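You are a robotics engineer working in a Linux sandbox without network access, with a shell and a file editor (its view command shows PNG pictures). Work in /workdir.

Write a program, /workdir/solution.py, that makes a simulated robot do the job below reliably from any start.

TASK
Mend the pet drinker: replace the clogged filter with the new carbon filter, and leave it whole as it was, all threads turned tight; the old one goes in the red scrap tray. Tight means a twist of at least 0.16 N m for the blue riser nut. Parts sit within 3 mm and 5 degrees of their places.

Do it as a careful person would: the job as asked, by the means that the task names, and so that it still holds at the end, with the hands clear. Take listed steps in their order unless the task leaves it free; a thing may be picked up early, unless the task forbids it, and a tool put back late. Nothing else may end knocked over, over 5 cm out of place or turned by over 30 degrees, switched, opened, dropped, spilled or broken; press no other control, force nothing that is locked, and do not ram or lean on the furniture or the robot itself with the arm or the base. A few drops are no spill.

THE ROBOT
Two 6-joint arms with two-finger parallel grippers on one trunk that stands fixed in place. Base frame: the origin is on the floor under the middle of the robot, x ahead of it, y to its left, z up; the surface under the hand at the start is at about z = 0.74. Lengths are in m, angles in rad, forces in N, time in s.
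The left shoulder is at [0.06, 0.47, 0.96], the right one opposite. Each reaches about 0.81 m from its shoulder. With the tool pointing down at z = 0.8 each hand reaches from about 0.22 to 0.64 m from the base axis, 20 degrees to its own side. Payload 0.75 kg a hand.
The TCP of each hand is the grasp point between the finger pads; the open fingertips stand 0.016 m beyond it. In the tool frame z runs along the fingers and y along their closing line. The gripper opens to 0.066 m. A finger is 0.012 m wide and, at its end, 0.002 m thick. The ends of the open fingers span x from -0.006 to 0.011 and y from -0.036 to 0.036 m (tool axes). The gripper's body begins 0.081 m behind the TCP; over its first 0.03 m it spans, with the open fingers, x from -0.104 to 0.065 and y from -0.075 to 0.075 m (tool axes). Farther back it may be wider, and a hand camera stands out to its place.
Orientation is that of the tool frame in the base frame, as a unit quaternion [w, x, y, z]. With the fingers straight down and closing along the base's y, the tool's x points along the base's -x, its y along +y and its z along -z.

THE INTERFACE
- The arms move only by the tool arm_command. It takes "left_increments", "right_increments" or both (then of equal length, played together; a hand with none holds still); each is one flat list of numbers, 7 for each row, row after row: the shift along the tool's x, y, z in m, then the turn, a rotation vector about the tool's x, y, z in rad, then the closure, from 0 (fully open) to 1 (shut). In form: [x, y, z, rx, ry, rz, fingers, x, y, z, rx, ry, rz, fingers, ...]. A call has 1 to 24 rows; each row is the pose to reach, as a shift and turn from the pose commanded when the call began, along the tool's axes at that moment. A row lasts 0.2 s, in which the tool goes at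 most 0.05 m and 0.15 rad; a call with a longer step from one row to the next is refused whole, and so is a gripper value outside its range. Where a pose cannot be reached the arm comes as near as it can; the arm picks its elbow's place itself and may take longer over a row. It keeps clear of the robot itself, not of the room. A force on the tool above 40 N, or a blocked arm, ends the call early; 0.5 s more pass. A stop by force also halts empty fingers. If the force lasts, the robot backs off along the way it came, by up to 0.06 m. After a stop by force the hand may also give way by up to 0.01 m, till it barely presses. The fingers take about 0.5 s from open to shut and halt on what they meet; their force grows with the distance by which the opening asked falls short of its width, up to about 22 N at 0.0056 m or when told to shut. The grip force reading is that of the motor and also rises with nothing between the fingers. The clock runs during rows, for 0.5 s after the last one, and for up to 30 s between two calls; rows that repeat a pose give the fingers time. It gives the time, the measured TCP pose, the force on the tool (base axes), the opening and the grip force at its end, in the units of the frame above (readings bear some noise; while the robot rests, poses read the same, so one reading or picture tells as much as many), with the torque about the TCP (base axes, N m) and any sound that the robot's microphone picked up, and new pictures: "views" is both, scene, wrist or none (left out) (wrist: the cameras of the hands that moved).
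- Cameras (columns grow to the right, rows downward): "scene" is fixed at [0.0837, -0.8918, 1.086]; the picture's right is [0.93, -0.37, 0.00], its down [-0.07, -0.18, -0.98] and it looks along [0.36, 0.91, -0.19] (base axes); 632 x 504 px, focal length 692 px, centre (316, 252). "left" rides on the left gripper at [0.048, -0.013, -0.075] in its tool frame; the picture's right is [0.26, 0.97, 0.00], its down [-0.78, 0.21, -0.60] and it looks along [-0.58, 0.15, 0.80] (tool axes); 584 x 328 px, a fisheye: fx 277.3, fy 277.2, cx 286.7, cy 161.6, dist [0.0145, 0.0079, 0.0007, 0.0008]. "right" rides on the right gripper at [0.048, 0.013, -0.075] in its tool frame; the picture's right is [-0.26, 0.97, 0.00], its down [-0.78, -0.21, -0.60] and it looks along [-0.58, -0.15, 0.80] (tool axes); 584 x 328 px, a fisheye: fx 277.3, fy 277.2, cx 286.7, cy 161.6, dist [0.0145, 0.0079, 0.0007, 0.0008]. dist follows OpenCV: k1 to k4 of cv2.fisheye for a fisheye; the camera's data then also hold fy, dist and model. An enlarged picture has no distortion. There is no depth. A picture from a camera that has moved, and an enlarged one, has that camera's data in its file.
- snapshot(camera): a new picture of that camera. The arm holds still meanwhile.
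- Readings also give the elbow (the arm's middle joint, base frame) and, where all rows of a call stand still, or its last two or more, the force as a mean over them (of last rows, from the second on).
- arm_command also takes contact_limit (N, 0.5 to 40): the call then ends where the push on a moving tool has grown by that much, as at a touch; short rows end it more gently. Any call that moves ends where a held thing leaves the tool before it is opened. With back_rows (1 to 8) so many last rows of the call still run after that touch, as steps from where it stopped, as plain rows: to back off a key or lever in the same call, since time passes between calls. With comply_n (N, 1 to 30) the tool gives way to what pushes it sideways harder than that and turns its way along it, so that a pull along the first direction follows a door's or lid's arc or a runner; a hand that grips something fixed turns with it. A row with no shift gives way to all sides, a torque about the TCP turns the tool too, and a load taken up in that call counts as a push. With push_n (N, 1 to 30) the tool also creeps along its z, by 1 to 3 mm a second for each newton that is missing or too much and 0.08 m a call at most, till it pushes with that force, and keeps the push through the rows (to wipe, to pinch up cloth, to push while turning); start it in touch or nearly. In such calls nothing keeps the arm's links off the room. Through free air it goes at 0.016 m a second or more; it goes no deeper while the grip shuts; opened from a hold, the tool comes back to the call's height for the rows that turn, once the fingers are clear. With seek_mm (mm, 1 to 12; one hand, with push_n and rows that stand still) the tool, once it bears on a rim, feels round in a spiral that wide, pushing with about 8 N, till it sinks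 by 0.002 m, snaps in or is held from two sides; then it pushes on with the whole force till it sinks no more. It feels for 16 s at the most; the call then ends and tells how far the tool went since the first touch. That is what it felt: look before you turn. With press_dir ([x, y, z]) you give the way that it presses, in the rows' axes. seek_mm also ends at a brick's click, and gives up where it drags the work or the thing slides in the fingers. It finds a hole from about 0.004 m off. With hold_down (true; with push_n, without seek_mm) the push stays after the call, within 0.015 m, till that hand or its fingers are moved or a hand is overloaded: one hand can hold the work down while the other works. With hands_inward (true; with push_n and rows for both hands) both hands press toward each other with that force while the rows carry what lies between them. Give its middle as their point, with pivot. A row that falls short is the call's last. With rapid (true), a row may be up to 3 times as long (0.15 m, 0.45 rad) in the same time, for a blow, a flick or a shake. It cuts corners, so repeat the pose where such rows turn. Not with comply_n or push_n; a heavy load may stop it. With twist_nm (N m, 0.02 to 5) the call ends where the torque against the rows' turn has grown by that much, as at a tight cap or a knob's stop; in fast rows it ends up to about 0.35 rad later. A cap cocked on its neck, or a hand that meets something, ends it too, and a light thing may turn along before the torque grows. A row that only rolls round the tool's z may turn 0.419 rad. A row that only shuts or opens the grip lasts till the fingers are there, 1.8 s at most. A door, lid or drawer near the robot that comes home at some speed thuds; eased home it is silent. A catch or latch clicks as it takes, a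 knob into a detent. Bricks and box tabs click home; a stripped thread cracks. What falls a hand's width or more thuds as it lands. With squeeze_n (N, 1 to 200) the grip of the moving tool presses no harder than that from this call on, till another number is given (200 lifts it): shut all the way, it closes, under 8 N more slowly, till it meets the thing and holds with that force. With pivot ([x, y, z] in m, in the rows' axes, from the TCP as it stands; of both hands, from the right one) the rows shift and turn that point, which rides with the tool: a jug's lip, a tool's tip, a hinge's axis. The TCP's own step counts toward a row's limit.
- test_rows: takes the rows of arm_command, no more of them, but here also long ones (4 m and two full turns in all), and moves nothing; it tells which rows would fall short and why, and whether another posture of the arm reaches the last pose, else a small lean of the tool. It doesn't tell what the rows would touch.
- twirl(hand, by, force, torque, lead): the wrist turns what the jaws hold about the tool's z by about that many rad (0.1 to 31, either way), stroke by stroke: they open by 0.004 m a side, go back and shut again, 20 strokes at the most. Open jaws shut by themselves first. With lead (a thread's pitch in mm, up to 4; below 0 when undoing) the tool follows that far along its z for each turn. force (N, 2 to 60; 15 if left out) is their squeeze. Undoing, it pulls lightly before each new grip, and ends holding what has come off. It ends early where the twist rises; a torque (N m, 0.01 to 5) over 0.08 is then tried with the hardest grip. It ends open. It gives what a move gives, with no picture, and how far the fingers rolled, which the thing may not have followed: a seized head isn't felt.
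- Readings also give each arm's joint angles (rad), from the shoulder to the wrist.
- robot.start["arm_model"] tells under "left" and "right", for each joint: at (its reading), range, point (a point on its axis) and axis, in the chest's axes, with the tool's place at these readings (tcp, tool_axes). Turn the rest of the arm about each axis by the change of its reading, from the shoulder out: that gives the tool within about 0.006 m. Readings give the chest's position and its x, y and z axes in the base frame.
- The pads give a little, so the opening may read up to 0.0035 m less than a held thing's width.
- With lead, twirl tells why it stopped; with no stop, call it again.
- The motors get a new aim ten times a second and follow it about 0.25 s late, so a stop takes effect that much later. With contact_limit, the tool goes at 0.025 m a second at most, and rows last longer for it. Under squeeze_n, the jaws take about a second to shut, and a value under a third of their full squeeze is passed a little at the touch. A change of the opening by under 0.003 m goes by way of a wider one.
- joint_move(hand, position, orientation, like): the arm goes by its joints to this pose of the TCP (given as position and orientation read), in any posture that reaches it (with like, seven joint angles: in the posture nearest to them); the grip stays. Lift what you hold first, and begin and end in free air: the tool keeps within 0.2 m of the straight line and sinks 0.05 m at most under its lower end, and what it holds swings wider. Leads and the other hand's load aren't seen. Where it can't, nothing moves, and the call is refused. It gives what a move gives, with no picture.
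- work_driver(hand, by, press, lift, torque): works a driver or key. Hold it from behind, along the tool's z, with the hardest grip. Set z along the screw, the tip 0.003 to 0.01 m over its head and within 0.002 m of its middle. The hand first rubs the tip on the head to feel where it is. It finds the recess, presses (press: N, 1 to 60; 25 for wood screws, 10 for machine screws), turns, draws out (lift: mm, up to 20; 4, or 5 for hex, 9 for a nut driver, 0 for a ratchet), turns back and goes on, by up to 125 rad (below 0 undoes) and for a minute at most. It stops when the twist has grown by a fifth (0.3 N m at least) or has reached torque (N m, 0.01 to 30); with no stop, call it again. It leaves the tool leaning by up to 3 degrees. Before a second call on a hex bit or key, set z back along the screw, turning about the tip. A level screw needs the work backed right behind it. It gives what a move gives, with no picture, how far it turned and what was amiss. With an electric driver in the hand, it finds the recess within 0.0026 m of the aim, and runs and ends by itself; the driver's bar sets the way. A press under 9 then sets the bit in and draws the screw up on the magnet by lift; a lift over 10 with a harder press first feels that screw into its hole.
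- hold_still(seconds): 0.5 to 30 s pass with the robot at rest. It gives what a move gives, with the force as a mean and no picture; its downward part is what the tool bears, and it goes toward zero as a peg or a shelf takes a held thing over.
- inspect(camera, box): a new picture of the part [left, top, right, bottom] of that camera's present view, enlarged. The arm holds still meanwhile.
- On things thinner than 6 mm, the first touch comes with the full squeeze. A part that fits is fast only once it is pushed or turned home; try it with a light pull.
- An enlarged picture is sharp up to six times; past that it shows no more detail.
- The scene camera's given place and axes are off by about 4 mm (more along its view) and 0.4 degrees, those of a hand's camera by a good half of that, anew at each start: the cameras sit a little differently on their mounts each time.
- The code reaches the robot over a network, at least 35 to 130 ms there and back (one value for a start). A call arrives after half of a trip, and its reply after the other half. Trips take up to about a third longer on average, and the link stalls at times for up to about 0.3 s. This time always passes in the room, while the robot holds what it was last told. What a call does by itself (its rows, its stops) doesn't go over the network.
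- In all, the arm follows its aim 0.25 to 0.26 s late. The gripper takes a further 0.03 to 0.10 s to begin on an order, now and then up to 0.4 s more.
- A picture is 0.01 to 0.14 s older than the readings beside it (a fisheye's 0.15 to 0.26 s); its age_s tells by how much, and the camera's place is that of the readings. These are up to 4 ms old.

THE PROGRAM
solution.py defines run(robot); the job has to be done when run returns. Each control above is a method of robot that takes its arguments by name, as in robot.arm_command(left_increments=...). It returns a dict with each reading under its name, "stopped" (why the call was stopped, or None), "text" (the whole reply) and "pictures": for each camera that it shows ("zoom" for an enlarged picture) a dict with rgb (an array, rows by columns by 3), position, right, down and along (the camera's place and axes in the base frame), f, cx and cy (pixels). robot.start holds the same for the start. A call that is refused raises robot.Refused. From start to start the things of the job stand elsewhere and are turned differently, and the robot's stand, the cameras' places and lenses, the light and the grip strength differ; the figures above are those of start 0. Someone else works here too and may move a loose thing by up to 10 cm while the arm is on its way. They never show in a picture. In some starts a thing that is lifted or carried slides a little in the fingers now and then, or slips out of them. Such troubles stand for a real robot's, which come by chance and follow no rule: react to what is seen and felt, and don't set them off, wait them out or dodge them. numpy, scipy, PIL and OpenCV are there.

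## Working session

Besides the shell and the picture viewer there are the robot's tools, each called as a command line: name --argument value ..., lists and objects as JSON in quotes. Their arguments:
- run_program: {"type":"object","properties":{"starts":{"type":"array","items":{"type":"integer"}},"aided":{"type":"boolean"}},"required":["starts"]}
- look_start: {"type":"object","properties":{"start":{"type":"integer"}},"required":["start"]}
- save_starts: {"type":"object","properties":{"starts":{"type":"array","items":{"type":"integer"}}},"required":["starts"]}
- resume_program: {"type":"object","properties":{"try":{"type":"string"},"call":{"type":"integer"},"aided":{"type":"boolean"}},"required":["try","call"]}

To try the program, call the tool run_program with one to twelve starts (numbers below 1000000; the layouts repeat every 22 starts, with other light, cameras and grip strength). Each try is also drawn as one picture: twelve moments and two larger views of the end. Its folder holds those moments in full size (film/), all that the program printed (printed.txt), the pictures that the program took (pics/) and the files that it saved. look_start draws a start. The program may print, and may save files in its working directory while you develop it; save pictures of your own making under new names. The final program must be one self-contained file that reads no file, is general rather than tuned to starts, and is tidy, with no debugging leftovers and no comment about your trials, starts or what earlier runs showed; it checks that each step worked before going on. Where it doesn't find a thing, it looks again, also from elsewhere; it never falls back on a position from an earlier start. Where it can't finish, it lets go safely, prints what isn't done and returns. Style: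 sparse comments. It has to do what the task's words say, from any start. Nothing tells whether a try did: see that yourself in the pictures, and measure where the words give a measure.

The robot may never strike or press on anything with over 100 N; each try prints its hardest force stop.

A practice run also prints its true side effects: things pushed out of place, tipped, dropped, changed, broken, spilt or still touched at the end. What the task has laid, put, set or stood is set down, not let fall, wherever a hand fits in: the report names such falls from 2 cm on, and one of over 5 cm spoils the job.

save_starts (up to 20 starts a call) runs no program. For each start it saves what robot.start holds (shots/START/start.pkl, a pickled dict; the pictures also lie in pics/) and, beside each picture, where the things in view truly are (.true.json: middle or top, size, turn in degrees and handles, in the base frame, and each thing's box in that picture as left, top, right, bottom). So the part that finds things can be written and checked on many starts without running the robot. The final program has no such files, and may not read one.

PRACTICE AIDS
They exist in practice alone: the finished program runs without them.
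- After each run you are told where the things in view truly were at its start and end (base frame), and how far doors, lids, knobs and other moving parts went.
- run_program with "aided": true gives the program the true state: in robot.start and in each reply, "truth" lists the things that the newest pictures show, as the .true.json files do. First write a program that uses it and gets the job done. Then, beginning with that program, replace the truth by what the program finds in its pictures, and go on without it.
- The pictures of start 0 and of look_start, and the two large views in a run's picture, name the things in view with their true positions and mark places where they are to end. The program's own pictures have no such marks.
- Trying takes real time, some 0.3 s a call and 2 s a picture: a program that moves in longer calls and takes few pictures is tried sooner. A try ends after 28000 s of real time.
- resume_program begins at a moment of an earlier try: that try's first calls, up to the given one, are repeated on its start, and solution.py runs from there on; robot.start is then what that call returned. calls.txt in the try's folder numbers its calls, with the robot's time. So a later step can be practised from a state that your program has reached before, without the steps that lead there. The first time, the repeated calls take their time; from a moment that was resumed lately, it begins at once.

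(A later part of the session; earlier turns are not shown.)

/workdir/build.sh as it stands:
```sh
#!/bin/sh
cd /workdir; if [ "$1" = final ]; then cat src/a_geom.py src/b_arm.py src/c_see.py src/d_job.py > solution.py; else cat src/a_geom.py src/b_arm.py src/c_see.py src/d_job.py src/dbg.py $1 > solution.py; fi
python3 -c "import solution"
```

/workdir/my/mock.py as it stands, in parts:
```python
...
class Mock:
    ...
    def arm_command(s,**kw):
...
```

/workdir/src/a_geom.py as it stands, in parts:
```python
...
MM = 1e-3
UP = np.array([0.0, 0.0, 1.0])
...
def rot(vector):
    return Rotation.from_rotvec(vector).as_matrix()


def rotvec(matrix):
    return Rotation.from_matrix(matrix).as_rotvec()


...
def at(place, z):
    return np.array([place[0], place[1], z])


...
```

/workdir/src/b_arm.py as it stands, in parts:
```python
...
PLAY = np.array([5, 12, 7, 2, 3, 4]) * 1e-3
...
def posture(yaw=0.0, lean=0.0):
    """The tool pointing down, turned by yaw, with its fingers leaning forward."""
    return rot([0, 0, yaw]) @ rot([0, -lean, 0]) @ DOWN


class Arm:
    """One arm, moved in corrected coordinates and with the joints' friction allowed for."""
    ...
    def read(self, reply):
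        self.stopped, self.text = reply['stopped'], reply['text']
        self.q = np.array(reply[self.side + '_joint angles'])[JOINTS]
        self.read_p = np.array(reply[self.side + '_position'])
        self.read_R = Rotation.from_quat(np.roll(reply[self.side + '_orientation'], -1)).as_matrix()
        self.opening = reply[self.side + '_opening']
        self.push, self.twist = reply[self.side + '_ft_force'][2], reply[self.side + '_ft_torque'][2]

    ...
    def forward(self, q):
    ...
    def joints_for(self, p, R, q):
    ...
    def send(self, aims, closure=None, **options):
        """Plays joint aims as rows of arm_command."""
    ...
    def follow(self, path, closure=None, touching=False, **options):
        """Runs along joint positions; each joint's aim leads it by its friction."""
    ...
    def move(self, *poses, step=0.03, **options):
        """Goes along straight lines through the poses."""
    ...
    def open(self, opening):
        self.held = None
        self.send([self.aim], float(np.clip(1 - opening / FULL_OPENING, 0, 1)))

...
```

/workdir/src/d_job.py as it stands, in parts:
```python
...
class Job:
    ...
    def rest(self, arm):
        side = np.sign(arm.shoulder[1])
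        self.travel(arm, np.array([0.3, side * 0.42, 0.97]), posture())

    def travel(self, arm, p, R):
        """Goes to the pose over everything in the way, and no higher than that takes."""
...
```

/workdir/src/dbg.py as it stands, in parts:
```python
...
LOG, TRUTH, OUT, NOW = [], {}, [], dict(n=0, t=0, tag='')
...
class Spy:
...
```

```bash
cd /workdir; tr() { sed 's/array//g' | cut -c1-170; }; for s in 0 9; do awk '/cinch/{f=1} /let_go/{f=0} f' runs/013_start$s/trace.txt | grep -v 'see dish' | tr; done; echo; tail -32 runs/013_start9/trace.txt | tr; echo; awk '/fit sieve/{f=1} /recover/{if(f)exit} f' runs/013_start9/trace.txt | tail -22 | tr; grep -h 'None (' runs/013_start{0,3,9,16}/trace.txt | tr
```

```text
430  674   cinch 0.86
431  675       . l 2 [423.9  54.3 880.7] j7 -0.89 op 32.0 F [-1.3, 1.8, 5.5] Tz -0.09
432  676       . l 2 [423.9  54.3 880.7] j7 -0.95 op 32.1 F [-4.2, 3.2, 4.9] Tz 0.24
434  677       . l 2 [423.9  54.2 880.6] j7 -1.00 op 32.1 F [-1.8, 1.1, 7.3] Tz 0.33
436  678       . l 2 [423.8  54.1 880.6] j7 -1.07 op 32.1 F [-1.5, -0.6, 7.2] Tz 0.38
438  679       . l 2 [423.6  54.  880.6] j7 -1.14 op 31.9 F [-2.9, 0.5, 6.9] Tz 0.43
428  696   cinch 0.86
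429  697       . l 2 [524.1 198.1 879.9] j7 -1.28 op 32.9 F [3.2, -1.3, 6.2] Tz -0.23
430  698       . l 2 [524.1 198.2 879.9] j7 -1.32 op 32.7 F [-0.6, -0.5, 5.0] Tz 0.43

437  708       . l 14 [470.  381.1 815.7] j7 0.25 op 65.9 F [0.8, -0.1, 0.7] Tz -0.03
438  708     see leaf [469.2 383.8 749. ] (([ 0.4,  0.1, -0.8]), ([1.8, 0.9]), 'yaw -3.6 sup 0.99') ([0.469, 0.385, 0.756], -89.0, 0) 0.2s
438  708   grip left leaf [0.47, 0.384, 0.748] 
439  709       . l 5 [468.  383.5 781.9] j7 0.26 op 43.3 F [-0.6, -0.3, 1.1] Tz -0.04
440  711       . l 3 [469.8 383.  774.5] j7 0.26 op 43.3 F [-2.0, 0.6, 1.1] Tz -0.04
441  712       . l 2 [469.7 383.1 774.6] j7 0.26 op 43.3 F [-1.4, 0.1, 0.0] Tz 0.02
442  713       . l 2 [469.7 383.6 774.6] j7 0.26 op 43.3 F [-1.2, 0.4, -0.1] Tz 0.05
443  714       . l 1 [468.9 384.8 774.5] j7 0.25 op 22.7 F [-2.6, 0.2, 0.4] Tz -0.07
444  715       . l 4 [468.  385.4 794.4] j7 0.25 op 22.7 F [-0.5, -0.2, -2.3] Tz 0.02
445  715     see leaf [468.6 384.6 768.1] (([-0.8,  0.9,  1.8]), ([1.8, 2.3]), 'yaw -4.0 sup 1.00') ([0.468, 0.387, 0.776], -89.0, 0) 0.1s
445  715   slip_on leaf
446  715     see leaf [467.8 385.5 769.8] (([ 0. ,  0. , -0.1]), ([1.6, 2.3]), 'yaw -4.1 sup 0.98') ([0.468, 0.387, 0.776], -89.0, 0) 0.2s
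447  719    !! stopped in row 13 (left hand): the held thing left the tool; the commanded pose is now the measured one heard: thud
447  719       . l 15 [514.6 234.2 924. ] j7 0.47 op 0.0 F [5.6, -1.7, -0.3] Tz 0.06
447  719   TROUBLE in slip_on the leaf slipped out of the fingers
447  719 TROUBLE in fit the leaf slipped out of the fingers
447  719 recover leaf
448  720       . l 1 [514.3 234.7 923.5] j7 0.47 op 30.0 F [4.7, -3.1, 0.2] Tz 0.02
449  721       . l 2 [512.4 235.9 938.5] j7 0.47 op 30.0 F [0.9, -0.5, -2.3] Tz -0.01
449  721   locate leaf
449  721   over_tank
450  723       . l 7 [524.5 198.8 936.9] j7 0.54 op 66.0 F [-5.0, 3.0, -1.5] Tz -0.06
451  723     see dish [525.5 199.1 843. ] (([-0.2,  0.1, -0.2]), ([ 0., -0.]), 'yaw 8.2 sup 1.00') ([0.525, 0.201, 0.851], -94.0, 0) 0.1s
451  723     see leaf [525.3 199.3 878. ] None ([0.488, 0.32, 0.756], -120.0, 0) 0.0s
451  723   search leaf [0.515, 0.234, 0.924] 
452  725       . l 8 [475.4 236.7 950. ] j7 0.54 op 66.0 F [4.4, -3.4, 0.4] Tz -0.01
453  725     see leaf [514.6 234.2 749. ] (([-21.3,  80.5,   7.5]), ([3.2, 2.8]), 'yaw 11.9 sup 0.78') ([0.488, 0.32, 0.756], -120.0, 0) 0.2s
453  725   over_tank
454  728       . l 8 [523.8 198.7 934.6] j7 0.55 op 66.0 F [-5.1, 3.5, -1.0] Tz -0.06
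455  728     see dish [525.3 199.3 843. ] (([ 0.3, -0.5, -0.1]), ([-0. ,  0.1]), 'yaw 8.1 sup 1.00') ([0.525, 0.201, 0.851], -94.0, 0) 0.1s
455  728 fit leaf
455  728 TROUBLE in fit the leaf cannot be reached or passed on

252  413       . l 3 [402.6 512.1 781.2] j7 -0.08 op 45.1 F [0.8, 0.7, 0.3] Tz -0.05
253  414       . l 1 [402.4 512.4 780.6] j7 -0.08 op 24.6 F [0.3, 0.8, 6.5] Tz 0.07
254  416       . l 4 [401.9 511.9 801.5] j7 -0.08 op 24.6 F [-0.3, 0.7, -2.9] Tz 0.01
255  416     see sieve [402.2 512.2 771. ] (([ 0.6, -0.4, -0. ]), ([0.8, 0.3]), 'yaw 25.0 sup 0.96') ([0.403, 0.512, 0.781], -90.0, 0) 0.2s
255  416   slip_on sieve
256  419       . l 13 [496.3 325.4 929.9] j7 0.34 op 24.6 F [-4.3, 2.1, -1.0] Tz -0.01
257  419     see sieve [497.1 325.7 899.4] (([-0. , -0.1, -0.1]), ([ 1.1, -0.2]), 'yaw 24.6 sup 0.95') ([0.497, 0.326, 0.909], -92.0, 1) 0.1s
257  419     see tank [528.3 201.6 749. ] (([-4.3, -1.3, -1.4]), ([ 0., -0.]), 'yaw 5.0 sup 0.69') ([0.528, 0.202, 0.822], -91.0, 0) 0.1s
258  419     see sieve [497.1 325.6 899.3] (([-0. ,  0.1,  0.1]), ([ 1.2, -0.5]), 'yaw 24.6 sup 0.96') ([0.497, 0.326, 0.909], -92.0, 1) 0.2s
259  422       . l 10 [526.  200.3 922.5] j7 0.56 op 24.6 F [1.7, -0.7, 0.3] Tz -0.02
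260  422     see sieve [527.1 200.5 892. ] (([-0.,  0., -0.]), ([ 0.6, -0.3]), 'yaw 26.0 sup 0.96') ([0.527, 0.202, 0.902], -91.0, 1) 0.2s
261  424       . l 2 [527.4 203.4 922.3] j7 0.57 op 24.6 F [-3.4, 2.5, -0.5] Tz -0.06
262  425       . l 2 [527.5 202.6 920.6] j7 0.57 op 24.6 F [-5.7, 2.8, -1.0] Tz 0.07
263  426       . l 2 [527.4 201.7 920.5] j7 0.56 op 24.6 F [-5.4, 2.9, -1.6] Tz 0.05
264  427       . l 2 [528.  201.1 925.5] j7 0.56 op 24.6 F [-2.4, 1.6, -2.2] Tz -0.05
265  428       . l 2 [526.8 202.3 918. ] j7 0.56 op 24.6 F [-2.4, 1.0, -1.0] Tz -0.01
266  429       . l 2 [530.9 202.6 920.6] j7 0.56 op 24.6 F [3.7, -2.9, -0.6] Tz 0.0
267  430       . l 6 [534.2 201.6 913.7] j7 0.56 op 24.6 F [2.6, -2.1, 5.4] Tz -0.01
268  432    !! stopped in row 5 (left hand): the force on the tool changed by as much as was asked; the commanded pose now lies on the row's line, as far along as the too
268  432       . l 9 [534.5 201.7 911.8] j7 0.56 op 24.3 F [-1.2, -0.3, 0.9] Tz 0.05
268  432   TROUBLE in slip_on the sieve sticks on the riser
268  432 TROUBLE in fit the sieve sticks on the riser
264  404     see tank [425.1  55.7 749. ] None ([0.425, 0.054, 0.822], -88.0, 0) 0.0s
285  435     see tank [425.1  55.7 749. ] None ([0.425, 0.054, 0.822], -88.0, 0) 0.1s
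308  465     see tank [425.   55.4 749. ] None ([0.425, 0.054, 0.822], -88.0, 0) 0.0s
330  496     see tank [425.1  55.6 749. ] None ([0.425, 0.054, 0.822], -88.0, 0) 0.1s
272  430     see tank [478.2 203.9 749. ] None ([0.478, 0.203, 0.822], -90.0, 0) 0.2s
348  535     see nut [477.1 203.6 870.2] None ([0.478, 0.203, 0.877], 61.0, 0) 0.2s
357  551     see nut [477.  203.5 868.4] None ([0.478, 0.203, 0.875], 94.0, 0) 0.2s
172  287     see clogged filter [387.  119.3 749. ] None ([0.42, 0.073, 0.76], -91.0, 0) 0.4s
232  382     see new filter [390.   73.5 766.7] None ([0.389, 0.076, 0.779], 22.0, 0) 0.4s
271  438     see sieve [403.8 506.7 786.5] None ([0.4, 0.507, 0.798], -97.0, 32) 0.1s
314  498     see dish [497.2 348.5 909.7] None ([0.497, 0.348, 0.918], -95.0, 1) 0.1s
451  723     see leaf [525.3 199.3 878. ] None ([0.488, 0.32, 0.756], -120.0, 0) 0.0s
264  418     see dish [400.5 348.5 910.8] None ([0.4, 0.348, 0.919], -91.0, 0) 0.1s
```

```bash
cd /workdir; cat > my/x1.py <<'EOF'

def run(robot):
    rb = Spy(robot); job = Job(rb); arm = job.left; rng = np.random.default_rng(1)
    tank = np.array(TRUTH['pet drinker tank']['centre'][:2]); job.tank = job.middle = tank
    job.rest(job.right)
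    J = []
    _cmd = arm.command
    def cmd(rows, **o):
        r = rb.arm_command(left_increments=[float(x) for x in np.ravel(rows)], **o); arm.read(r)
        J.append(dict(tag=NOW['tag'], q=arm.q.copy(), aim=arm.aim.copy(), rows=np.array(rows), F=r['left_ft_force'], T=r['left_ft_torque'], p=arm.p))
    arm.command = cmd
    job.travel(arm, at(tank, 0.97), posture())
    R = posture()
    for k in range(7):
        for way in 'ABC':
            NOW['tag'] = way
            base = at(tank + rng.normal(0, 2 * MM, 2), 0.945)
            arm.move((base + [-0.01, 0.02, 0.025], R), (base + UP * 0.02, R), (base + UP * 0.008, R), step=0.015)
            q0 = arm.q.copy()
            arm.move((base, R), step=0.004)
            side = np.where(np.abs(arm.q - q0) > 1.5e-3, np.sign(arm.q - q0), 0)
            errs = [arm.p - base]
            p = base + np.r_[rng.normal(0, 1.5 * MM, 2), 0]
            for it in range(3):
                if way == 'A':
                    error = np.r_[p - arm.p, rotvec(R @ arm.R.T)]
                    weight = 1 / np.array([0.3 * MM, 0.3 * MM, 1 * MM, 0.015, 0.015, 0.01])
                    firmness = np.diag(1 / np.array([3e-3, 3e-3, 3e-3, 0.01, 0.015, 0.05]) ** 2)
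                    Jm = arm.forward(arm.q)[2] * weight[:, None]
                    arm.follow([arm.q + np.linalg.solve(Jm.T @ Jm + firmness, Jm.T @ (error * weight))])
                elif way == 'B':
                    arm.move((p + UP * 0.008, R), (p + UP * 0.008, R), (p, R), step=0.005)
                else:
                    d = np.linalg.solve(arm.forward(arm.q)[2], np.r_[p - arm.p, rotvec(R @ arm.R.T)])
                    new = np.where(side == 0, 1, side)
                    goal = arm.aim + d + (new - side) * PLAY * (side != 0)
                    back = goal - new * (2.4 * PLAY + 3e-3)
                    side = new
                    arm.send([back, back, (back + goal) / 2 + new * 2e-3, goal, goal])
                errs.append(arm.p - p)
            print(way, *[np.round(e * 1e3, 1) for e in errs])
    pickle.dump(J, open('jlog.pkl', 'wb'))
EOF
./build.sh my/x1.py
```

```text
(no output)
```

run_program --starts '[9,19,0,16]' --aided true

```text
start 9: the program ran to its end; ended at 178 s after 108 calls; force stops 0; side effects: none; picture: runs/014_start9/film.png
truly, at the start (base frame, m): carbon filter middle [0.385, -0.04, 0.76], turned 17.0 degrees; steel hair sieve middle [0.53, 0.202, 0.832], turned -90.0 degrees; white drinking dish middle [0.53, 0.202, 0.851], turned -90.0 degrees; green leaf spout middle [0.53, 0.202, 0.88], turned -90.0 degrees; blue riser nut middle [0.53, 0.202, 0.866], turned -90.0 degrees; orange spout cap middle [0.53, 0.202, 0.896], turned -90.0 degrees; clogged filter middle [0.53, 0.202, 0.818], turned -90.0 degrees; drinker scrap top [0.575, -0.108, 0.753], turned -90.0 degrees; pet drinker tank middle [0.53, 0.202, 0.822], turned -90.0 degrees; grey drinker board middle [0.5, 0.202, 0.744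], turned -90.0 degrees; red scrap tray middle [0.575, -0.108, 0.764], turned -90.0 degrees
truly, at the end (base frame, m): carbon filter middle [0.385, -0.04, 0.76], turned 17.0 degrees; steel hair sieve middle [0.53, 0.202, 0.832], turned -90.0 degrees; white drinking dish middle [0.53, 0.202, 0.851], turned -90.0 degrees; green leaf spout middle [0.53, 0.202, 0.88], turned -90.0 degrees; blue riser nut middle [0.53, 0.202, 0.866], turned -90.0 degrees; orange spout cap middle [0.53, 0.202, 0.896], turned -90.0 degrees; clogged filter middle [0.53, 0.202, 0.818], turned -90.0 degrees; drinker scrap top [0.575, -0.108, 0.753], turned -90.0 degrees; pet drinker tank middle [0.53, 0.202, 0.822], turned -90.0 degrees; grey drinker board middle [0.5, 0.202, 0.744], turned -90.0 degrees; pet drinker leaflet middle [0.79, 0.202, 0.873], turned -90.0 degrees; red scrap tray middle [0.575, -0.108, 0.764], turned -90.0 degrees; white baking board middle [0.555, 0.202, 0.556], turned -90.0 degrees
A [ 0.4  0.8 -7.1] [-0.5  0.3 -6.6] [-1.3  0.2 -3. ] [ 0.2 -0.9  1.2]
B [ 1.1  0.1 -4.2] [-0.2  0.3  0.4] [-0.5 -0.3 -3.6] [ 1.7 -0.2  3.1]
C [ 0.2  1.6 -6.1] [-0.2  0.7 -1. ] [ 0.4 -0.4  1.6] [-1.5  0.3 -0.1]
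A [-1.4  0.3 -5.1] [ 0.4  2.9 -3.5] [ 1.  -0.3 -1.7] [ 0.3 -0.7 -1.4]
B [ 0.1  1.2 -6.2] [ 0.5  0.7 -4.1] [-1.   0.1 -2.2] [ 0.5 -0.2  0.8]
C [-0.4 -0.6 -4.2] [ 4.   4.9 -1. ] [-2.7  1.7 -2. ] [1.1 0.3 1.3]
A [-0.1 -0.5 -6.4] [-0.4  1.3 -3.3] [ 1.2  0.4 -1. ] [1.6 0.  0.8]
B [-0.2  0.4 -4.3] [-0.9  1.7 -1. ] [-1.5 -0.6  0.1] [-0.2  1.6 -0.3]
C [-0.7  0.7 -6.1] [ 0.6  0.6 -0.3] [ 0.4  0.6 -0.4] [-1.5 -1.5  0. ]
A [-0.3 -0.  -4.9] [-0.7  1.6 -4.4] [1.8 0.3 0.1] [ 1.1 -0.1  2.6]
B [ 1.2  0.8 -2.3] [1.4 0.5 0.8] [-1.2 -0.9  1.2] [-0.8  0.9 -0.8]
C [-0.3 -0.2 -6. ] [1.7 1.2 0.6] [-0.7  1.2 -1.8] [-1.3 -0.  -1.1]
A [-0.3 -0.8 -2.7] [ 0.7  1.1 -1.3] [ 0.3  0.7 -0.8] [-0.1  0.2 -0.7]
B [ 0.4 -0.1 -2.3] [1.6 0.7 1.2] [-0.2 -0.3 -3.6] [-0.6 -0.5  1.7]
C [-0.5  0.6 -6.2] [0.8 0.6 1.4] [-0.1  0.  -0.3] [-0.7 -1.7  2.1]
A [ -3.1  -0.5 -10.1] [ 1.9  0.4 -4.2] [-0.  -0.3 -1.1] [ 1.1 -0.1  3.5]
B [-1.2 -0.7 -6.8] [-0.4 -0.  -1.6] [ 1.  -0.9  1.7] [ 0.4  0.7 -1.6]
C [ 0.4  1.3 -6.1] [-0.4  0.5  0.7] [-0.  -0.8 -3.2] [1.  0.9 1.6]
A [-0.1 -0.6 -4.2] [-0.3  1.6 -3.7] [ 0.6 -0.8 -1.8] [0.2 0.5 0.1]
B [ 0.2  2.1 -5.9] [-0.1  0.7 -7.5] [ 0.1 -1.4  0.6] [-0.3  0.1 -3.2]
C [-0.7 -1.3 -3.4] [-0.3  2.2  0.8] [ 0.5 -0.8 -1.8] [-0.1  0.1 -0.3]

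start 19: the program ran to its end; ended at 172 s after 108 calls; force stops 0; side effects: none; picture: runs/014_start19/film.png
truly, at the start (base frame, m): carbon filter middle [0.366, 0.062, 0.76], turned 112.0 degrees; white drinking dish middle [0.53, 0.152, 0.851], turned -90.0 degrees; green leaf spout middle [0.53, 0.152, 0.88], turned -90.0 degrees; orange spout cap middle [0.53, 0.152, 0.896], turned -90.0 degrees; clogged filter middle [0.53, 0.152, 0.818], turned -90.0 degrees; drinker scrap top [0.575, -0.158, 0.753], turned -90.0 degrees; pet drinker tank middle [0.53, 0.152, 0.822], turned -90.0 degrees; grey drinker board middle [0.5, 0.152, 0.744], turned -90.0 degrees; red scrap tray middle [0.575, -0.158, 0.764], turned -90.0 degrees
truly, at the end (base frame, m): carbon filter middle [0.366, 0.062, 0.76], turned 112.0 degrees; white drinking dish middle [0.53, 0.152, 0.851], turned -90.0 degrees; green leaf spout middle [0.53, 0.152, 0.88], turned -90.0 degrees; orange spout cap middle [0.53, 0.152, 0.896], turned -90.0 degrees; clogged filter middle [0.53, 0.152, 0.818], turned -90.0 degrees; pet drinker tank middle [0.53, 0.152, 0.822], turned -90.0 degrees; grey drinker board middle [0.5, 0.152, 0.744], turned -90.0 degrees; pet drinker leaflet middle [0.79, 0.152, 0.873], turned -90.0 degrees; red scrap tray middle [0.575, -0.158, 0.764], turned -90.0 degrees; white baking board middle [0.555, 0.152, 0.556], turned -90.0 degrees
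A [ 1.6 -1.   3.1] [-0.1 -2.3  0.8] [ 0.6  0.7 -0.7] [ 0.4 -0.2  2.1]
B [ 0.7 -1.5  1.7] [-1.   0.8 -4.5] [-0.2 -1.9  0.3] [ 0.9  2.  -0.8]
C [ 1.5  1.3 -0.8] [-1.3 -1.  -0.3] [0.3 0.4 2. ] [ 0.1  0.9 -2.2]
A [0.5 1.8 1.4] [-1.7  0.5 -2.2] [ 3.4 -2.3  4. ] [-1.   1.1 -2.8]
B [ 0.9  1.7 -0.8] [ 0.3 -1.2  4.8] [0.5 1.8 6.9] [-1.1 -1.6 -0.9]
C [-0.8 -0.8 -3.7] [-1.7  1.   1. ] [ 0.5  1.4 -1.1] [-1.8 -2.7 -1.2]
A [ 1.2  1.2 -3.1] [-0.   0.7 -1.8] [ 1.6 -1.  -0.8] [-1.1  0.6 -0.4]
B [ 1.5  1.3 -0.4] [ 0.2 -0.7  3.7] [ 0.1 -0.1 -2.1] [-0.5  1.2 -3.2]
C [-1.6  0.5 -4.7] [ 2.8  3.7 -0.3] [0.2 0.5 1.4] [0.3 0.  0.8]
A [1.9 1.9 2.1] [-1.1  1.3 -4.1] [ 2.1 -2.3  0.6] [ 0.1 -0.9  4.6]
B [ 0.3 -0.1 -1.3] [ 0.5  0.5 -3.4] [-2.4  0.5 -3.3] [1.1 0.8 0. ]
C [-0.2  3.  -5.6] [-0.2  0.9  5.4] [-0.6 -2.5 -1.3] [ 0.2  0.9 -5.4]
A [1.  0.4 1.2] [-0.7  0.2  1.5] [-0.3  0.3  0.6] [ 0.3 -0.5 -1. ]
B [ 0.4  1.7 -3.4] [ 0.  -1.1  6. ] [-0.7  0.3 -2.9] [-1.5  0.9 -4.8]
C [2.5 1.5 1.7] [ 0.4 -0.6 -0.5] [-0.3  1.3 -1.4] [-1.4  0.6  0. ]
A [ 2.   1.3 -0.3] [-3.  -1.1 -1.1] [2.3 0.1 1.3] [-1.4  1.7 -2.8]
B [ 1.3 -1.4 -2.3] [-2.   2.6 -6.1] [-1.1 -0.8 -1.4] [0.7 1.6 4.1]
C [1.8 1.  2.3] [-0.5  0.5 -8.1] [1.  1.  0.9] [-1.5 -1.7 -1. ]
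A [ -0.8   1.3 -10.7] [-0.7  1.5 -5.7] [ 1.4 -0.2 -1.4] [-0.4 -0.5 -0.1]
B [-0.8 -1.3  1. ] [-0.1  0.8  0.1] [-0.9 -0.1 -0.1] [0.2 0.5 2.5]
C [-0.5  0.1  0.5] [2.7 4.9 0.2] [-0.7 -2.   4.8] [ 1.1  1.  -5.6]

start 0: the program ran to its end; ended at 172 s after 108 calls; force stops 0; side effects: none; picture: runs/014_start0/film.png
truly, at the start (base frame, m): carbon filter middle [0.281, -0.16, 0.76], turned 135.0 degrees; steel hair sieve middle [0.43, 0.052, 0.832], turned -90.0 degrees; white drinking dish middle [0.43, 0.052, 0.851], turned -90.0 degrees; green leaf spout middle [0.43, 0.052, 0.88], turned -90.0 degrees; blue riser nut middle [0.43, 0.052, 0.866], turned -90.0 degrees; orange spout cap middle [0.43, 0.052, 0.896], turned -90.0 degrees; drinker scrap top [0.475, -0.258, 0.753], turned -90.0 degrees; pet drinker tank middle [0.43, 0.052, 0.822], turned -90.0 degrees; grey drinker board middle [0.4, 0.052, 0.744], turned -90.0 degrees; red scrap tray middle [0.475, -0.258, 0.764], turned -90.0 degrees
truly, at the end (base frame, m): carbon filter middle [0.281, -0.16, 0.76], turned 135.0 degrees; steel hair sieve middle [0.43, 0.052, 0.832], turned -90.0 degrees; white drinking dish middle [0.43, 0.052, 0.851], turned -90.0 degrees; green leaf spout middle [0.43, 0.052, 0.88], turned -90.0 degrees; blue riser nut middle [0.43, 0.052, 0.866], turned -90.0 degrees; orange spout cap middle [0.43, 0.052, 0.896], turned -90.0 degrees; drinker scrap top [0.475, -0.258, 0.753], turned -90.0 degrees; pet drinker tank middle [0.43, 0.052, 0.822], turned -90.0 degrees; grey drinker board middle [0.4, 0.052, 0.744], turned -90.0 degrees; pet drinker leaflet middle [0.69, 0.052, 0.873], turned -90.0 degrees; red scrap tray middle [0.475, -0.258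, 0.764], turned -90.0 degrees
A [-0.6 -0.4 -3.4] [ 0.5 -0.3 -2.2] [-0.2  0.7  0.7] [ 0.4 -0.8  0.7]
B [-0.  -0.5 -4. ] [ 0.5 -0.2 -1.8] [0.4 0.4 1.6] [ 0.4  0.3 -1.9]
C [ 0.2  0.5 -3.2] [ 0.1  0.4 -3.5] [0.  0.3 2.2] [-0.3 -0.7  1.3]
A [0.9 0.1 0.4] [-1.5  1.4 -1.8] [-0.2 -0.5  0.3] [-0.  -1.6  0.9]
B [-0.9 -0.2 -3.7] [-0.3  0.3 -5.8] [-0.  -0.  -3.1] [-0.8 -1.3  1.1]
C [-0.8  0.3 -5.8] [4.5 3.6 1. ] [-0.5  0.8 -1.6] [ 0.8  0.3 -1.1]
A [ 0.2  0.5 -1.9] [0.3 0.2 0.8] [ 0.1 -1.5 -0.5] [ 0.9 -1.  -0.7]
B [-1.3  0.7 -3.6] [ 0.3 -0.1 -3.3] [-0.1  0.9 -1.7] [ 0.2 -0.5 -0.7]
C [-0.4 -1.  -2.2] [ 4.4  4.6 -4.6] [-2.6  1.1  0.7] [ 3.3 -1.   3.5]
A [ 0.7 -0.3 -1.5] [-0.1 -0.9  2.9] [-0.9  1.6 -3.7] [ 0.2 -1.4 -2.2]
B [-0.2 -0.  -2.5] [ 1.  -0.  -0.2] [ 0.4  0.2 -2.2] [-0.3 -0.5  1.7]
C [-0.9  0.3 -3.7] [ 0.7  0.4 -0.7] [ 0.4 -0.8  0.8] [-0.9  1.2 -2.2]
A [-0.6 -0.8 -2.2] [ 0.6 -0.9 -2. ] [-0.2  1.   0.2] [0.  0.  1.4]
B [ 0.9  0.2 -3.1] [ 0.6  0.8 -2.2] [-0.6 -0.9  1.2] [-0.2  0.8 -1.5]
C [-0.   0.  -4.1] [-1.3  0.4 -0.8] [ 1.4 -0.8  2.5] [-1.   1.4 -0.7]
A [-0.4 -0.1 -4. ] [ 0.6 -0.5 -1.9] [ 0.3 -1.  -1.2] [-0.4  0.1  0.7]
B [-0.1 -0.2 -2.8] [-0.2 -0.2 -1.2] [-0.2 -0.4  1.5] [ 0.3  0.7 -2.5]
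C [-0.6  0.7 -5.1] [ 0.3 -0.9  3. ] [0.6 0.  0.7] [-1.1  1.2 -2.7]
A [-0.6 -0.  -3.8] [-0.5 -0.1 -1.2] [-0.2 -0.  -0.9] [-0.1 -0.2 -0.5]
B [-0.  -0.1 -2.3] [ 1.  -0.8  1.6] [ 0.4  0.8 -3.1] [1.  0.4 0.6]
C [ 0.8 -0.7 -2.2] [ 0.3  0.7 -0.5] [-0.  -0.1  0.4] [-0.2  0.6 -1.4]

start 16: the program ran to its end; ended at 167 s after 108 calls; force stops 0; side effects: none; picture: runs/014_start16/film.png
truly, at the start (base frame, m): carbon filter middle [0.324, 0.08, 0.76], turned 104.0 degrees; white drinking dish middle [0.43, 0.202, 0.851], turned -90.0 degrees; green leaf spout middle [0.43, 0.202, 0.88], turned -90.0 degrees; orange spout cap middle [0.43, 0.202, 0.896], turned -90.0 degrees; clogged filter middle [0.43, 0.202, 0.818], turned -90.0 degrees; drinker scrap top [0.475, -0.108, 0.753], turned -90.0 degrees; pet drinker tank middle [0.43, 0.202, 0.822], turned -90.0 degrees; grey drinker board middle [0.4, 0.202, 0.744], turned -90.0 degrees; red scrap tray middle [0.475, -0.108, 0.764], turned -90.0 degrees; pet drinker leaflet middle [0.69, 0.202, 0.873], turned -90.0 degrees
truly, at the end (base frame, m): carbon filter middle [0.324, 0.08, 0.76], turned 104.0 degrees; white drinking dish middle [0.43, 0.202, 0.851], turned -90.0 degrees; green leaf spout middle [0.43, 0.202, 0.88], turned -90.0 degrees; orange spout cap middle [0.43, 0.202, 0.896], turned -90.0 degrees; drinker scrap top [0.475, -0.108, 0.753], turned -90.0 degrees; pet drinker tank middle [0.43, 0.202, 0.822], turned -90.0 degrees; grey drinker board middle [0.4, 0.202, 0.744], turned -90.0 degrees; pet drinker leaflet middle [0.69, 0.202, 0.873], turned -90.0 degrees; red scrap tray middle [0.475, -0.108, 0.764], turned -90.0 degrees; white baking board middle [0.455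, 0.202, 0.556], turned -90.0 degrees
A [-0.5  0.5  0.5] [-1.5  0.5 -2.1] [ 0.2 -1.4  0.3] [ 1.3 -0.3  2.5]
B [ 0.1 -1.3  1.1] [-0.1  1.4  0.1] [-1. -1. -2.] [0.2 0.4 1.9]
C [ 0.7  1.4 -1.4] [-0.1  0.3 -0.1] [ 0.2 -1.3 -0.6] [-0.4 -0.   1.1]
A [ 0.3  0.9 -0.4] [-0.6  1.2 -1.7] [ 0.6 -0.2 -0.9] [-0.9  0.2  1.5]
B [ 1.2 -0.7 -0.4] [0.1 0.4 0.1] [-1.1 -1.2 -0.8] [ 0.3 -0.2  1.4]
C [ 0.2 -0.4 -0.8] [0.4 0.2 0.2] [-0.5 -0.3 -0.1] [ 0.   0.8 -1. ]
A [ 0.8  0.1 -1. ] [-1.3  0.2 -1.1] [ 0.3 -0.6  0. ] [-0.2 -0.5  0.8]
B [-0.6 -0.7 -0.8] [ 1.3 -0.2  0.2] [-0.1 -0.9 -0.8] [1.1 2.2 0.9]
C [-0.6 -0.4  0.3] [-0.   0.  -1.4] [0.7 0.4 0.6] [ 0.1  0.3 -0.2]
A [ 0.8 -0.2 -2.3] [-0.4  0.6 -2.1] [ 1.8 -1.1  0. ] [0.7 0.3 1. ]
B [ 0.2  1.8 -1.8] [-0.6 -0.   2. ] [-0.1 -1.   0.4] [ 0.1 -0.5  1. ]
C [ 0.2 -0.5 -2.5] [-0.2 -0.4  0.2] [0.  0.5 1.5] [-0.6 -0.1 -0.4]
A [-0.5  0.1 -1.7] [ 0.   1.2 -0.3] [-0.9 -0.9  0.1] [ 0.3 -0.1  1.9]
B [1.5 1.2 0.1] [-0.7 -1.1  1. ] [ 0.2  0.7 -2. ] [-1.   0.2 -0.5]
C [ 0.6  0.2 -2.3] [0.6 0.2 0.9] [-1.6  0.6 -1.2] [0.2 0.2 0.3]
A [-1.9  0.7 -2. ] [-1.5 -1.1 -1.8] [-0.3 -0.2 -1. ] [0.4 0.6 0.7]
B [ 0.3 -0.7  0.9] [ 1.2  0.3 -0.6] [-0.5 -0.4  0.2] [ 0.2  0.8 -0.8]
C [ 1.   0.8 -0.8] [-1.1  1.  -0.7] [ 0.4 -0.3  0.7] [ 0.7 -1.   0.5]
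A [-1.  -0.1 -1.9] [-0.9  1.1 -0.4] [-0.3  0.4  0.7] [ 0.9 -0.6  0.9]
B [0.8 0.7 0.3] [-1.1 -0.8 -1.8] [2.2 1.6 0.5] [-0.3 -1.6 -1.1]
C [0.3 0.8 0.3] [-1.   0.4 -0.1] [ 0.8 -1.2  0.5] [ 1.4 -1.1 -0.9]
```

```bash
cd /workdir; cat > my/j1.py <<'EOF'
import pickle,sys
exec(open('/workdir/my/off.py').read())
class Rb: pass
n=int(sys.argv[1]); r=Rb(); r.start=pickle.load(open('/workdir/shots/%d/start.pkl'%n,'rb')); r.start.setdefault('text','')
a=Arm(r,'left'); J=pickle.load(open('/workdir/runs/014_start%d/jlog.pkl'%n,'rb'))
np.set_printoptions(precision=1,suppress=True,linewidth=200,formatter={'float':lambda x:'%6.1f'%x})
# true commanded pose by chaining the rows
p,R,_=a.forward(a.q); aim=a.q.copy(); last=None
for k,e in enumerate(J):
    row=e['rows'][-1]; p,R=p+R@row[:3],R@rot(row[3:6]); aim=a.joints_for(p,R,aim)
    tau=a.forward(e['q'])[2].T@np.r_[e['F'],e['T']]
    if last is not None and k<int(sys.argv[2]): print(e['tag'],'daim',(aim-last[0])[:5]*1e3,'dq',(e['q']-last[1])[:5]*1e3,'lag',(aim-e['q'])[:5]*1e3,'tau',tau[:5]*10)
    last=aim.copy(),e['q']
EOF
python3 my/j1.py 19 48
```

```text
A daim [   8.6 -109.1  222.2   -0.8 -135.2] dq [  -1.0  -91.0  241.0    1.0 -135.0] lag [   5.6  -41.5   25.4   -3.8  -20.0] tau [  -0.4    4.9   -1.3   -0.2   -5.2]
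A daim [   1.2  -22.7   51.8   -2.4  -48.5] dq [   0.0  -19.0   31.0    0.0  -43.0] lag [   6.8  -45.2   46.3   -6.2  -25.6] tau [  -1.3   -7.8  -13.4   -0.5  -12.6]
A daim [   0.9   30.4   -8.5    8.1    0.1] dq [   3.0   -2.0   14.0    2.0  -14.0] lag [   4.7  -12.8   23.7   -0.1  -11.5] tau [  -5.7   -7.3   -7.3   -2.5   -4.5]
A daim [ -10.8   -1.4    0.1   -9.7    3.8] dq [  -2.0   -2.0    6.0   -8.0    0.0] lag [  -4.2  -12.2   17.9   -1.8   -7.7] tau [   0.7   -4.0   -6.9    0.5   -6.4]
A daim [   0.0  -26.2    0.6    5.7   -1.6] dq [   0.0    0.0   -7.0    5.0    5.0] lag [  -4.1  -38.4   25.5   -1.1  -14.3] tau [   3.5    1.2   -6.5    0.7   -9.5]
B daim [   7.8   21.4  -56.4   -4.2   44.0] dq [   0.0   25.0  -88.0   -4.0   61.0] lag [   3.7  -42.0   57.1   -1.3  -31.3] tau [  -2.4   -3.0   -9.5   -0.7  -11.5]
B daim [ -10.3   -8.0   54.1    5.4  -39.1] dq [   0.0  -11.0   61.0    4.0  -45.0] lag [  -6.6  -39.0   50.2    0.1  -25.4] tau [   2.1   -4.8  -10.5    0.7  -10.7]
B daim [  -0.7  -13.2   27.9   -4.9  -11.0] dq [  -1.0  -28.0   74.0    0.0  -37.0] lag [  -6.3  -24.2    4.1   -4.8    0.6] tau [   0.8   -7.4  -16.7    0.3  -16.3]
B daim [  11.0    6.2  -20.9   -0.5   13.1] dq [   1.0   27.0  -68.0   -2.0   42.0] lag [   3.7  -45.0   51.2   -3.3  -28.3] tau [  -3.9   -7.5  -14.5   -1.6  -14.2]
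B daim [ -13.0   -9.1   17.7    0.2  -10.8] dq [  -7.0  -23.0   47.0    0.0  -30.0] lag [  -2.3  -31.0   21.9   -3.1   -9.1] tau [  -5.1   -2.6  -13.4   -2.1  -15.5]
C daim [  14.2   20.3  -67.4   -0.2   48.3] dq [  11.0   28.0  -74.0    0.0   51.0] lag [   1.0  -38.7   28.5   -3.3  -11.8] tau [  -1.6   -7.2  -14.3   -0.9  -14.6]
C daim [ -11.7  -10.8   47.0    0.2  -37.2] dq [  -7.0  -12.0   44.0   -2.0  -37.0] lag [  -3.7  -37.5   31.5   -1.1  -12.0] tau [   0.8   -9.7  -17.5    0.2  -16.6]
C daim [   1.1   -6.2    9.2    2.8   -2.3] dq [   3.0   -4.0    7.0    5.0    4.0] lag [  -5.6  -39.7   33.6   -3.3  -18.3] tau [  -1.8   -5.1  -15.9   -0.5  -17.6]
C daim [  -1.6   -4.1    6.8   -3.4   -7.6] dq [  -3.0    4.0  -16.0   -1.0    8.0] lag [  -4.1  -47.9   56.5   -5.7  -33.9] tau [   0.7    3.2    4.7    0.6    3.9]
C daim [   1.7   -9.7   25.3   -2.3  -19.0] dq [   3.0  -18.0   49.0   -7.0  -35.0] lag [  -5.4  -39.6   32.8   -1.0  -17.9] tau [   2.1   -7.6  -15.8    0.0  -15.0]
A daim [  14.8   17.1  -63.7    6.1   55.5] dq [   7.0    0.0  -47.0    8.0   44.0] lag [   2.4  -22.5   16.1   -2.8   -6.4] tau [   3.1   -3.5  -10.7    1.2  -11.9]
A daim [ -13.3   13.2   46.7   -5.4  -36.4] dq [  -7.0   -3.0   42.0   -3.0  -33.0] lag [  -3.9   -6.3   20.8   -5.2   -9.9] tau [  -1.1   -4.9   -2.5    0.1    0.2]
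A daim [  10.1   -0.9    3.7    7.3    7.0] dq [   4.0    7.0   -2.0    3.0   10.0] lag [   2.2  -14.2   26.5   -0.9  -12.9] tau [  -2.2    2.5    7.9   -0.7    8.6]
A daim [   0.1  -25.3  -14.6   -5.8  -10.7] dq [   0.0    3.0  -26.0   -3.0   -7.0] lag [   2.3  -42.4   37.9   -3.7  -16.6] tau [  -0.4   -1.1   -7.0    0.2   -8.3]
A daim [  -0.1   29.9    7.7   -0.1   23.3] dq [   0.0   12.0   -3.0    0.0   30.0] lag [   2.2  -24.6   48.7   -3.8  -23.3] tau [  -0.7   -1.5    4.7    0.1    7.1]
B daim [   1.1  -14.8  -50.4   -0.0   17.0] dq [   2.0    0.0  -65.0   -2.0   30.0] lag [   1.3  -39.3   63.2   -1.8  -36.2] tau [  -3.6   -5.2   -8.7   -0.9   -8.4]
B daim [ -11.7   -9.1   52.6    3.7  -42.4] dq [  -7.0  -14.0   87.0    5.0  -67.0] lag [  -3.4  -34.4   28.9   -3.1  -11.6] tau [   1.8   -7.0  -15.5    0.8  -15.3]
B daim [  14.7    1.2   -4.2   -5.5    6.1] dq [   8.0    2.0  -24.0   -6.0   18.0] lag [   3.4  -35.2   48.6   -2.6  -23.5] tau [   0.7   -2.1   -4.7    0.2   -4.9]
B daim [ -12.0   -0.9    6.7    6.2   -2.4] dq [  -7.0    7.0  -19.0    6.0   21.0] lag [  -1.6  -43.1   74.4   -2.4  -46.8] tau [  -3.2    0.7    2.0   -0.7    2.5]
B daim [  12.3   -0.6   15.8   -5.6  -14.9] dq [   7.0   -5.0   36.0   -3.0  -32.0] lag [   3.7  -38.7   54.1   -5.0  -29.8] tau [  -0.4   -7.4  -11.5   -0.2   -9.9]
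C daim [  -4.1   17.5  -61.9    0.0   44.9] dq [  -7.0   40.0  -92.0   -2.0   58.0] lag [   6.6  -61.2   84.2   -3.0  -42.8] tau [   0.6   -5.2  -12.9    0.2  -14.4]
C daim [   1.3  -20.0   53.8    4.3  -36.5] dq [   2.0  -30.0   82.0    5.0  -52.0] lag [   5.8  -51.2   56.0   -3.7  -27.3] tau [  -0.6   -6.6  -16.0   -0.7  -16.7]
C daim [  -5.0    3.0  -18.1   -3.3   10.1] dq [  -3.0  -17.0   17.0   -5.0   -7.0] lag [   3.8  -31.2   20.9   -2.0  -10.1] tau [  -0.7   -4.0  -13.8   -0.2  -15.1]
C daim [  -0.9   19.5  -33.4    2.2   17.2] dq [  -4.0   26.0  -43.0    5.0   24.0] lag [   6.9  -37.7   30.5   -4.8  -16.9] tau [   2.8   -1.1   -7.3    1.1   -9.3]
C daim [   3.8   -4.3    4.4   -3.4   -5.0] dq [  11.0   -7.0   14.0   -5.0  -12.0] lag [  -0.2  -35.0   20.9   -3.2  -10.0] tau [  -1.1    1.5   -9.7   -1.0  -14.2]
A daim [  14.1  -35.3   46.4    2.8   -7.4] dq [  14.0  -44.0   28.0    4.0    2.0] lag [  -0.2  -26.4   39.3   -4.3  -19.3] tau [  -5.6   -4.8   -7.6   -1.7   -6.6]
A daim [ -14.1   32.8   22.5   -4.7  -26.4] dq [  -9.0    9.0   43.0   -5.0  -42.0] lag [  -5.3   -2.6   18.8   -4.0   -3.7] tau [   2.8   -2.6   -0.8    1.0    1.0]
A daim [  11.0  -30.2   -6.1    8.7    0.3] dq [   2.0    4.0  -10.0    5.0   12.0] lag [   3.7  -36.7   22.7   -0.3  -15.4] tau [  -5.5    5.9    0.1   -1.9   -3.9]
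A daim [   0.0    0.9   -4.2    0.4   -3.3] dq [   0.0   -2.0   -2.0    3.0  -10.0] lag [   3.7  -33.8   20.4   -2.8   -8.7] tau [   3.9   -0.5   -6.8    1.3   -8.3]
A daim [   0.0   -1.1    0.0   -0.0   11.9] dq [   0.0    2.0   -4.0    0.0   19.0] lag [   3.7  -36.9   24.5   -2.9  -15.8] tau [  -5.8    7.5    3.7   -1.8   -0.5]
B daim [ -11.7   34.6  -82.7   -7.6   51.2] dq [  -9.0   47.0 -111.0   -7.0   64.0] lag [   1.0  -49.3   52.8   -3.4  -28.7] tau [  -7.0   -4.6  -14.3   -2.3  -16.6]
B daim [ -11.1  -14.4   51.1    5.7  -39.4] dq [  -9.0  -18.0   54.0    7.0  -40.0] lag [  -1.1  -45.7   49.9   -4.7  -28.1] tau [   6.8   -5.1  -14.8    2.0  -16.3]
B daim [  12.2   29.7  -58.6   -6.9   28.5] dq [   5.0   47.0 -101.0   -7.0   54.0] lag [   6.1  -63.0   92.3   -4.6  -53.6] tau [  -8.0   -1.1   -3.9   -2.5   -4.8]
B daim [ -11.4   -8.1   24.3    5.7  -16.6] dq [   0.0  -10.0   38.0    4.0  -26.0] lag [  -5.3  -61.1   78.7   -3.0  -44.2] tau [  -4.8   -6.5  -13.4   -1.8  -14.2]
B daim [   0.0   -1.0   -2.8   -4.4    2.1] dq [  -1.0  -21.0   44.0   -2.0  -26.0] lag [  -4.3  -41.0   31.9   -5.3  -16.0] tau [  -2.6   -5.7  -15.4   -1.4  -17.0]
C daim [   7.4  -41.8   46.3   -0.1   -4.3] dq [   0.0  -54.0   43.0    0.0   -4.0] lag [   3.1  -28.8   35.1   -5.4  -16.4] tau [  -2.0   -5.7  -10.5   -0.5   -9.7]
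C daim [  -9.9   26.1   36.6    0.1  -29.4] dq [   0.0   12.0   44.0   -3.0  -26.0] lag [  -6.9  -14.8   27.7   -2.4  -19.8] tau [   3.4    6.9   13.7    1.4   12.5]
C daim [  -4.2   -3.3   -9.6    2.7   -0.9] dq [ -14.0  -12.0    7.0    6.0  -14.0] lag [   2.9   -6.1   11.1   -5.6   -6.7] tau [   1.6   -5.2   -6.9    0.4   -5.1]
C daim [   9.3    8.1  -16.2   -3.0   14.7] dq [   8.0   17.0  -40.0   -5.0   32.0] lag [   4.2  -15.0   34.9   -3.6  -23.9] tau [   1.2    3.9   10.0    0.7   10.5]
C daim [  -0.4   -8.5   20.8    3.9  -17.0] dq [   0.0  -21.0   42.0    5.0  -33.0] lag [   3.7   -2.5   13.6   -4.7   -7.9] tau [  -1.1   -1.7    5.0   -0.4    7.4]
A daim [  15.2   17.3 -105.1   -4.5   66.9] dq [  20.0   56.0 -142.0   -5.0   89.0] lag [  -1.0  -41.2   50.6   -4.2  -30.0] tau [   0.5   -5.9  -12.7    0.4  -13.7]
A daim [ -14.3   -8.1   50.1    6.5  -39.4] dq [  -9.0   -8.0   49.0    2.0  -41.0] lag [  -6.4  -41.3   51.7    0.2  -28.4] tau [   1.2   -2.4  -11.2    0.2  -13.5]
```

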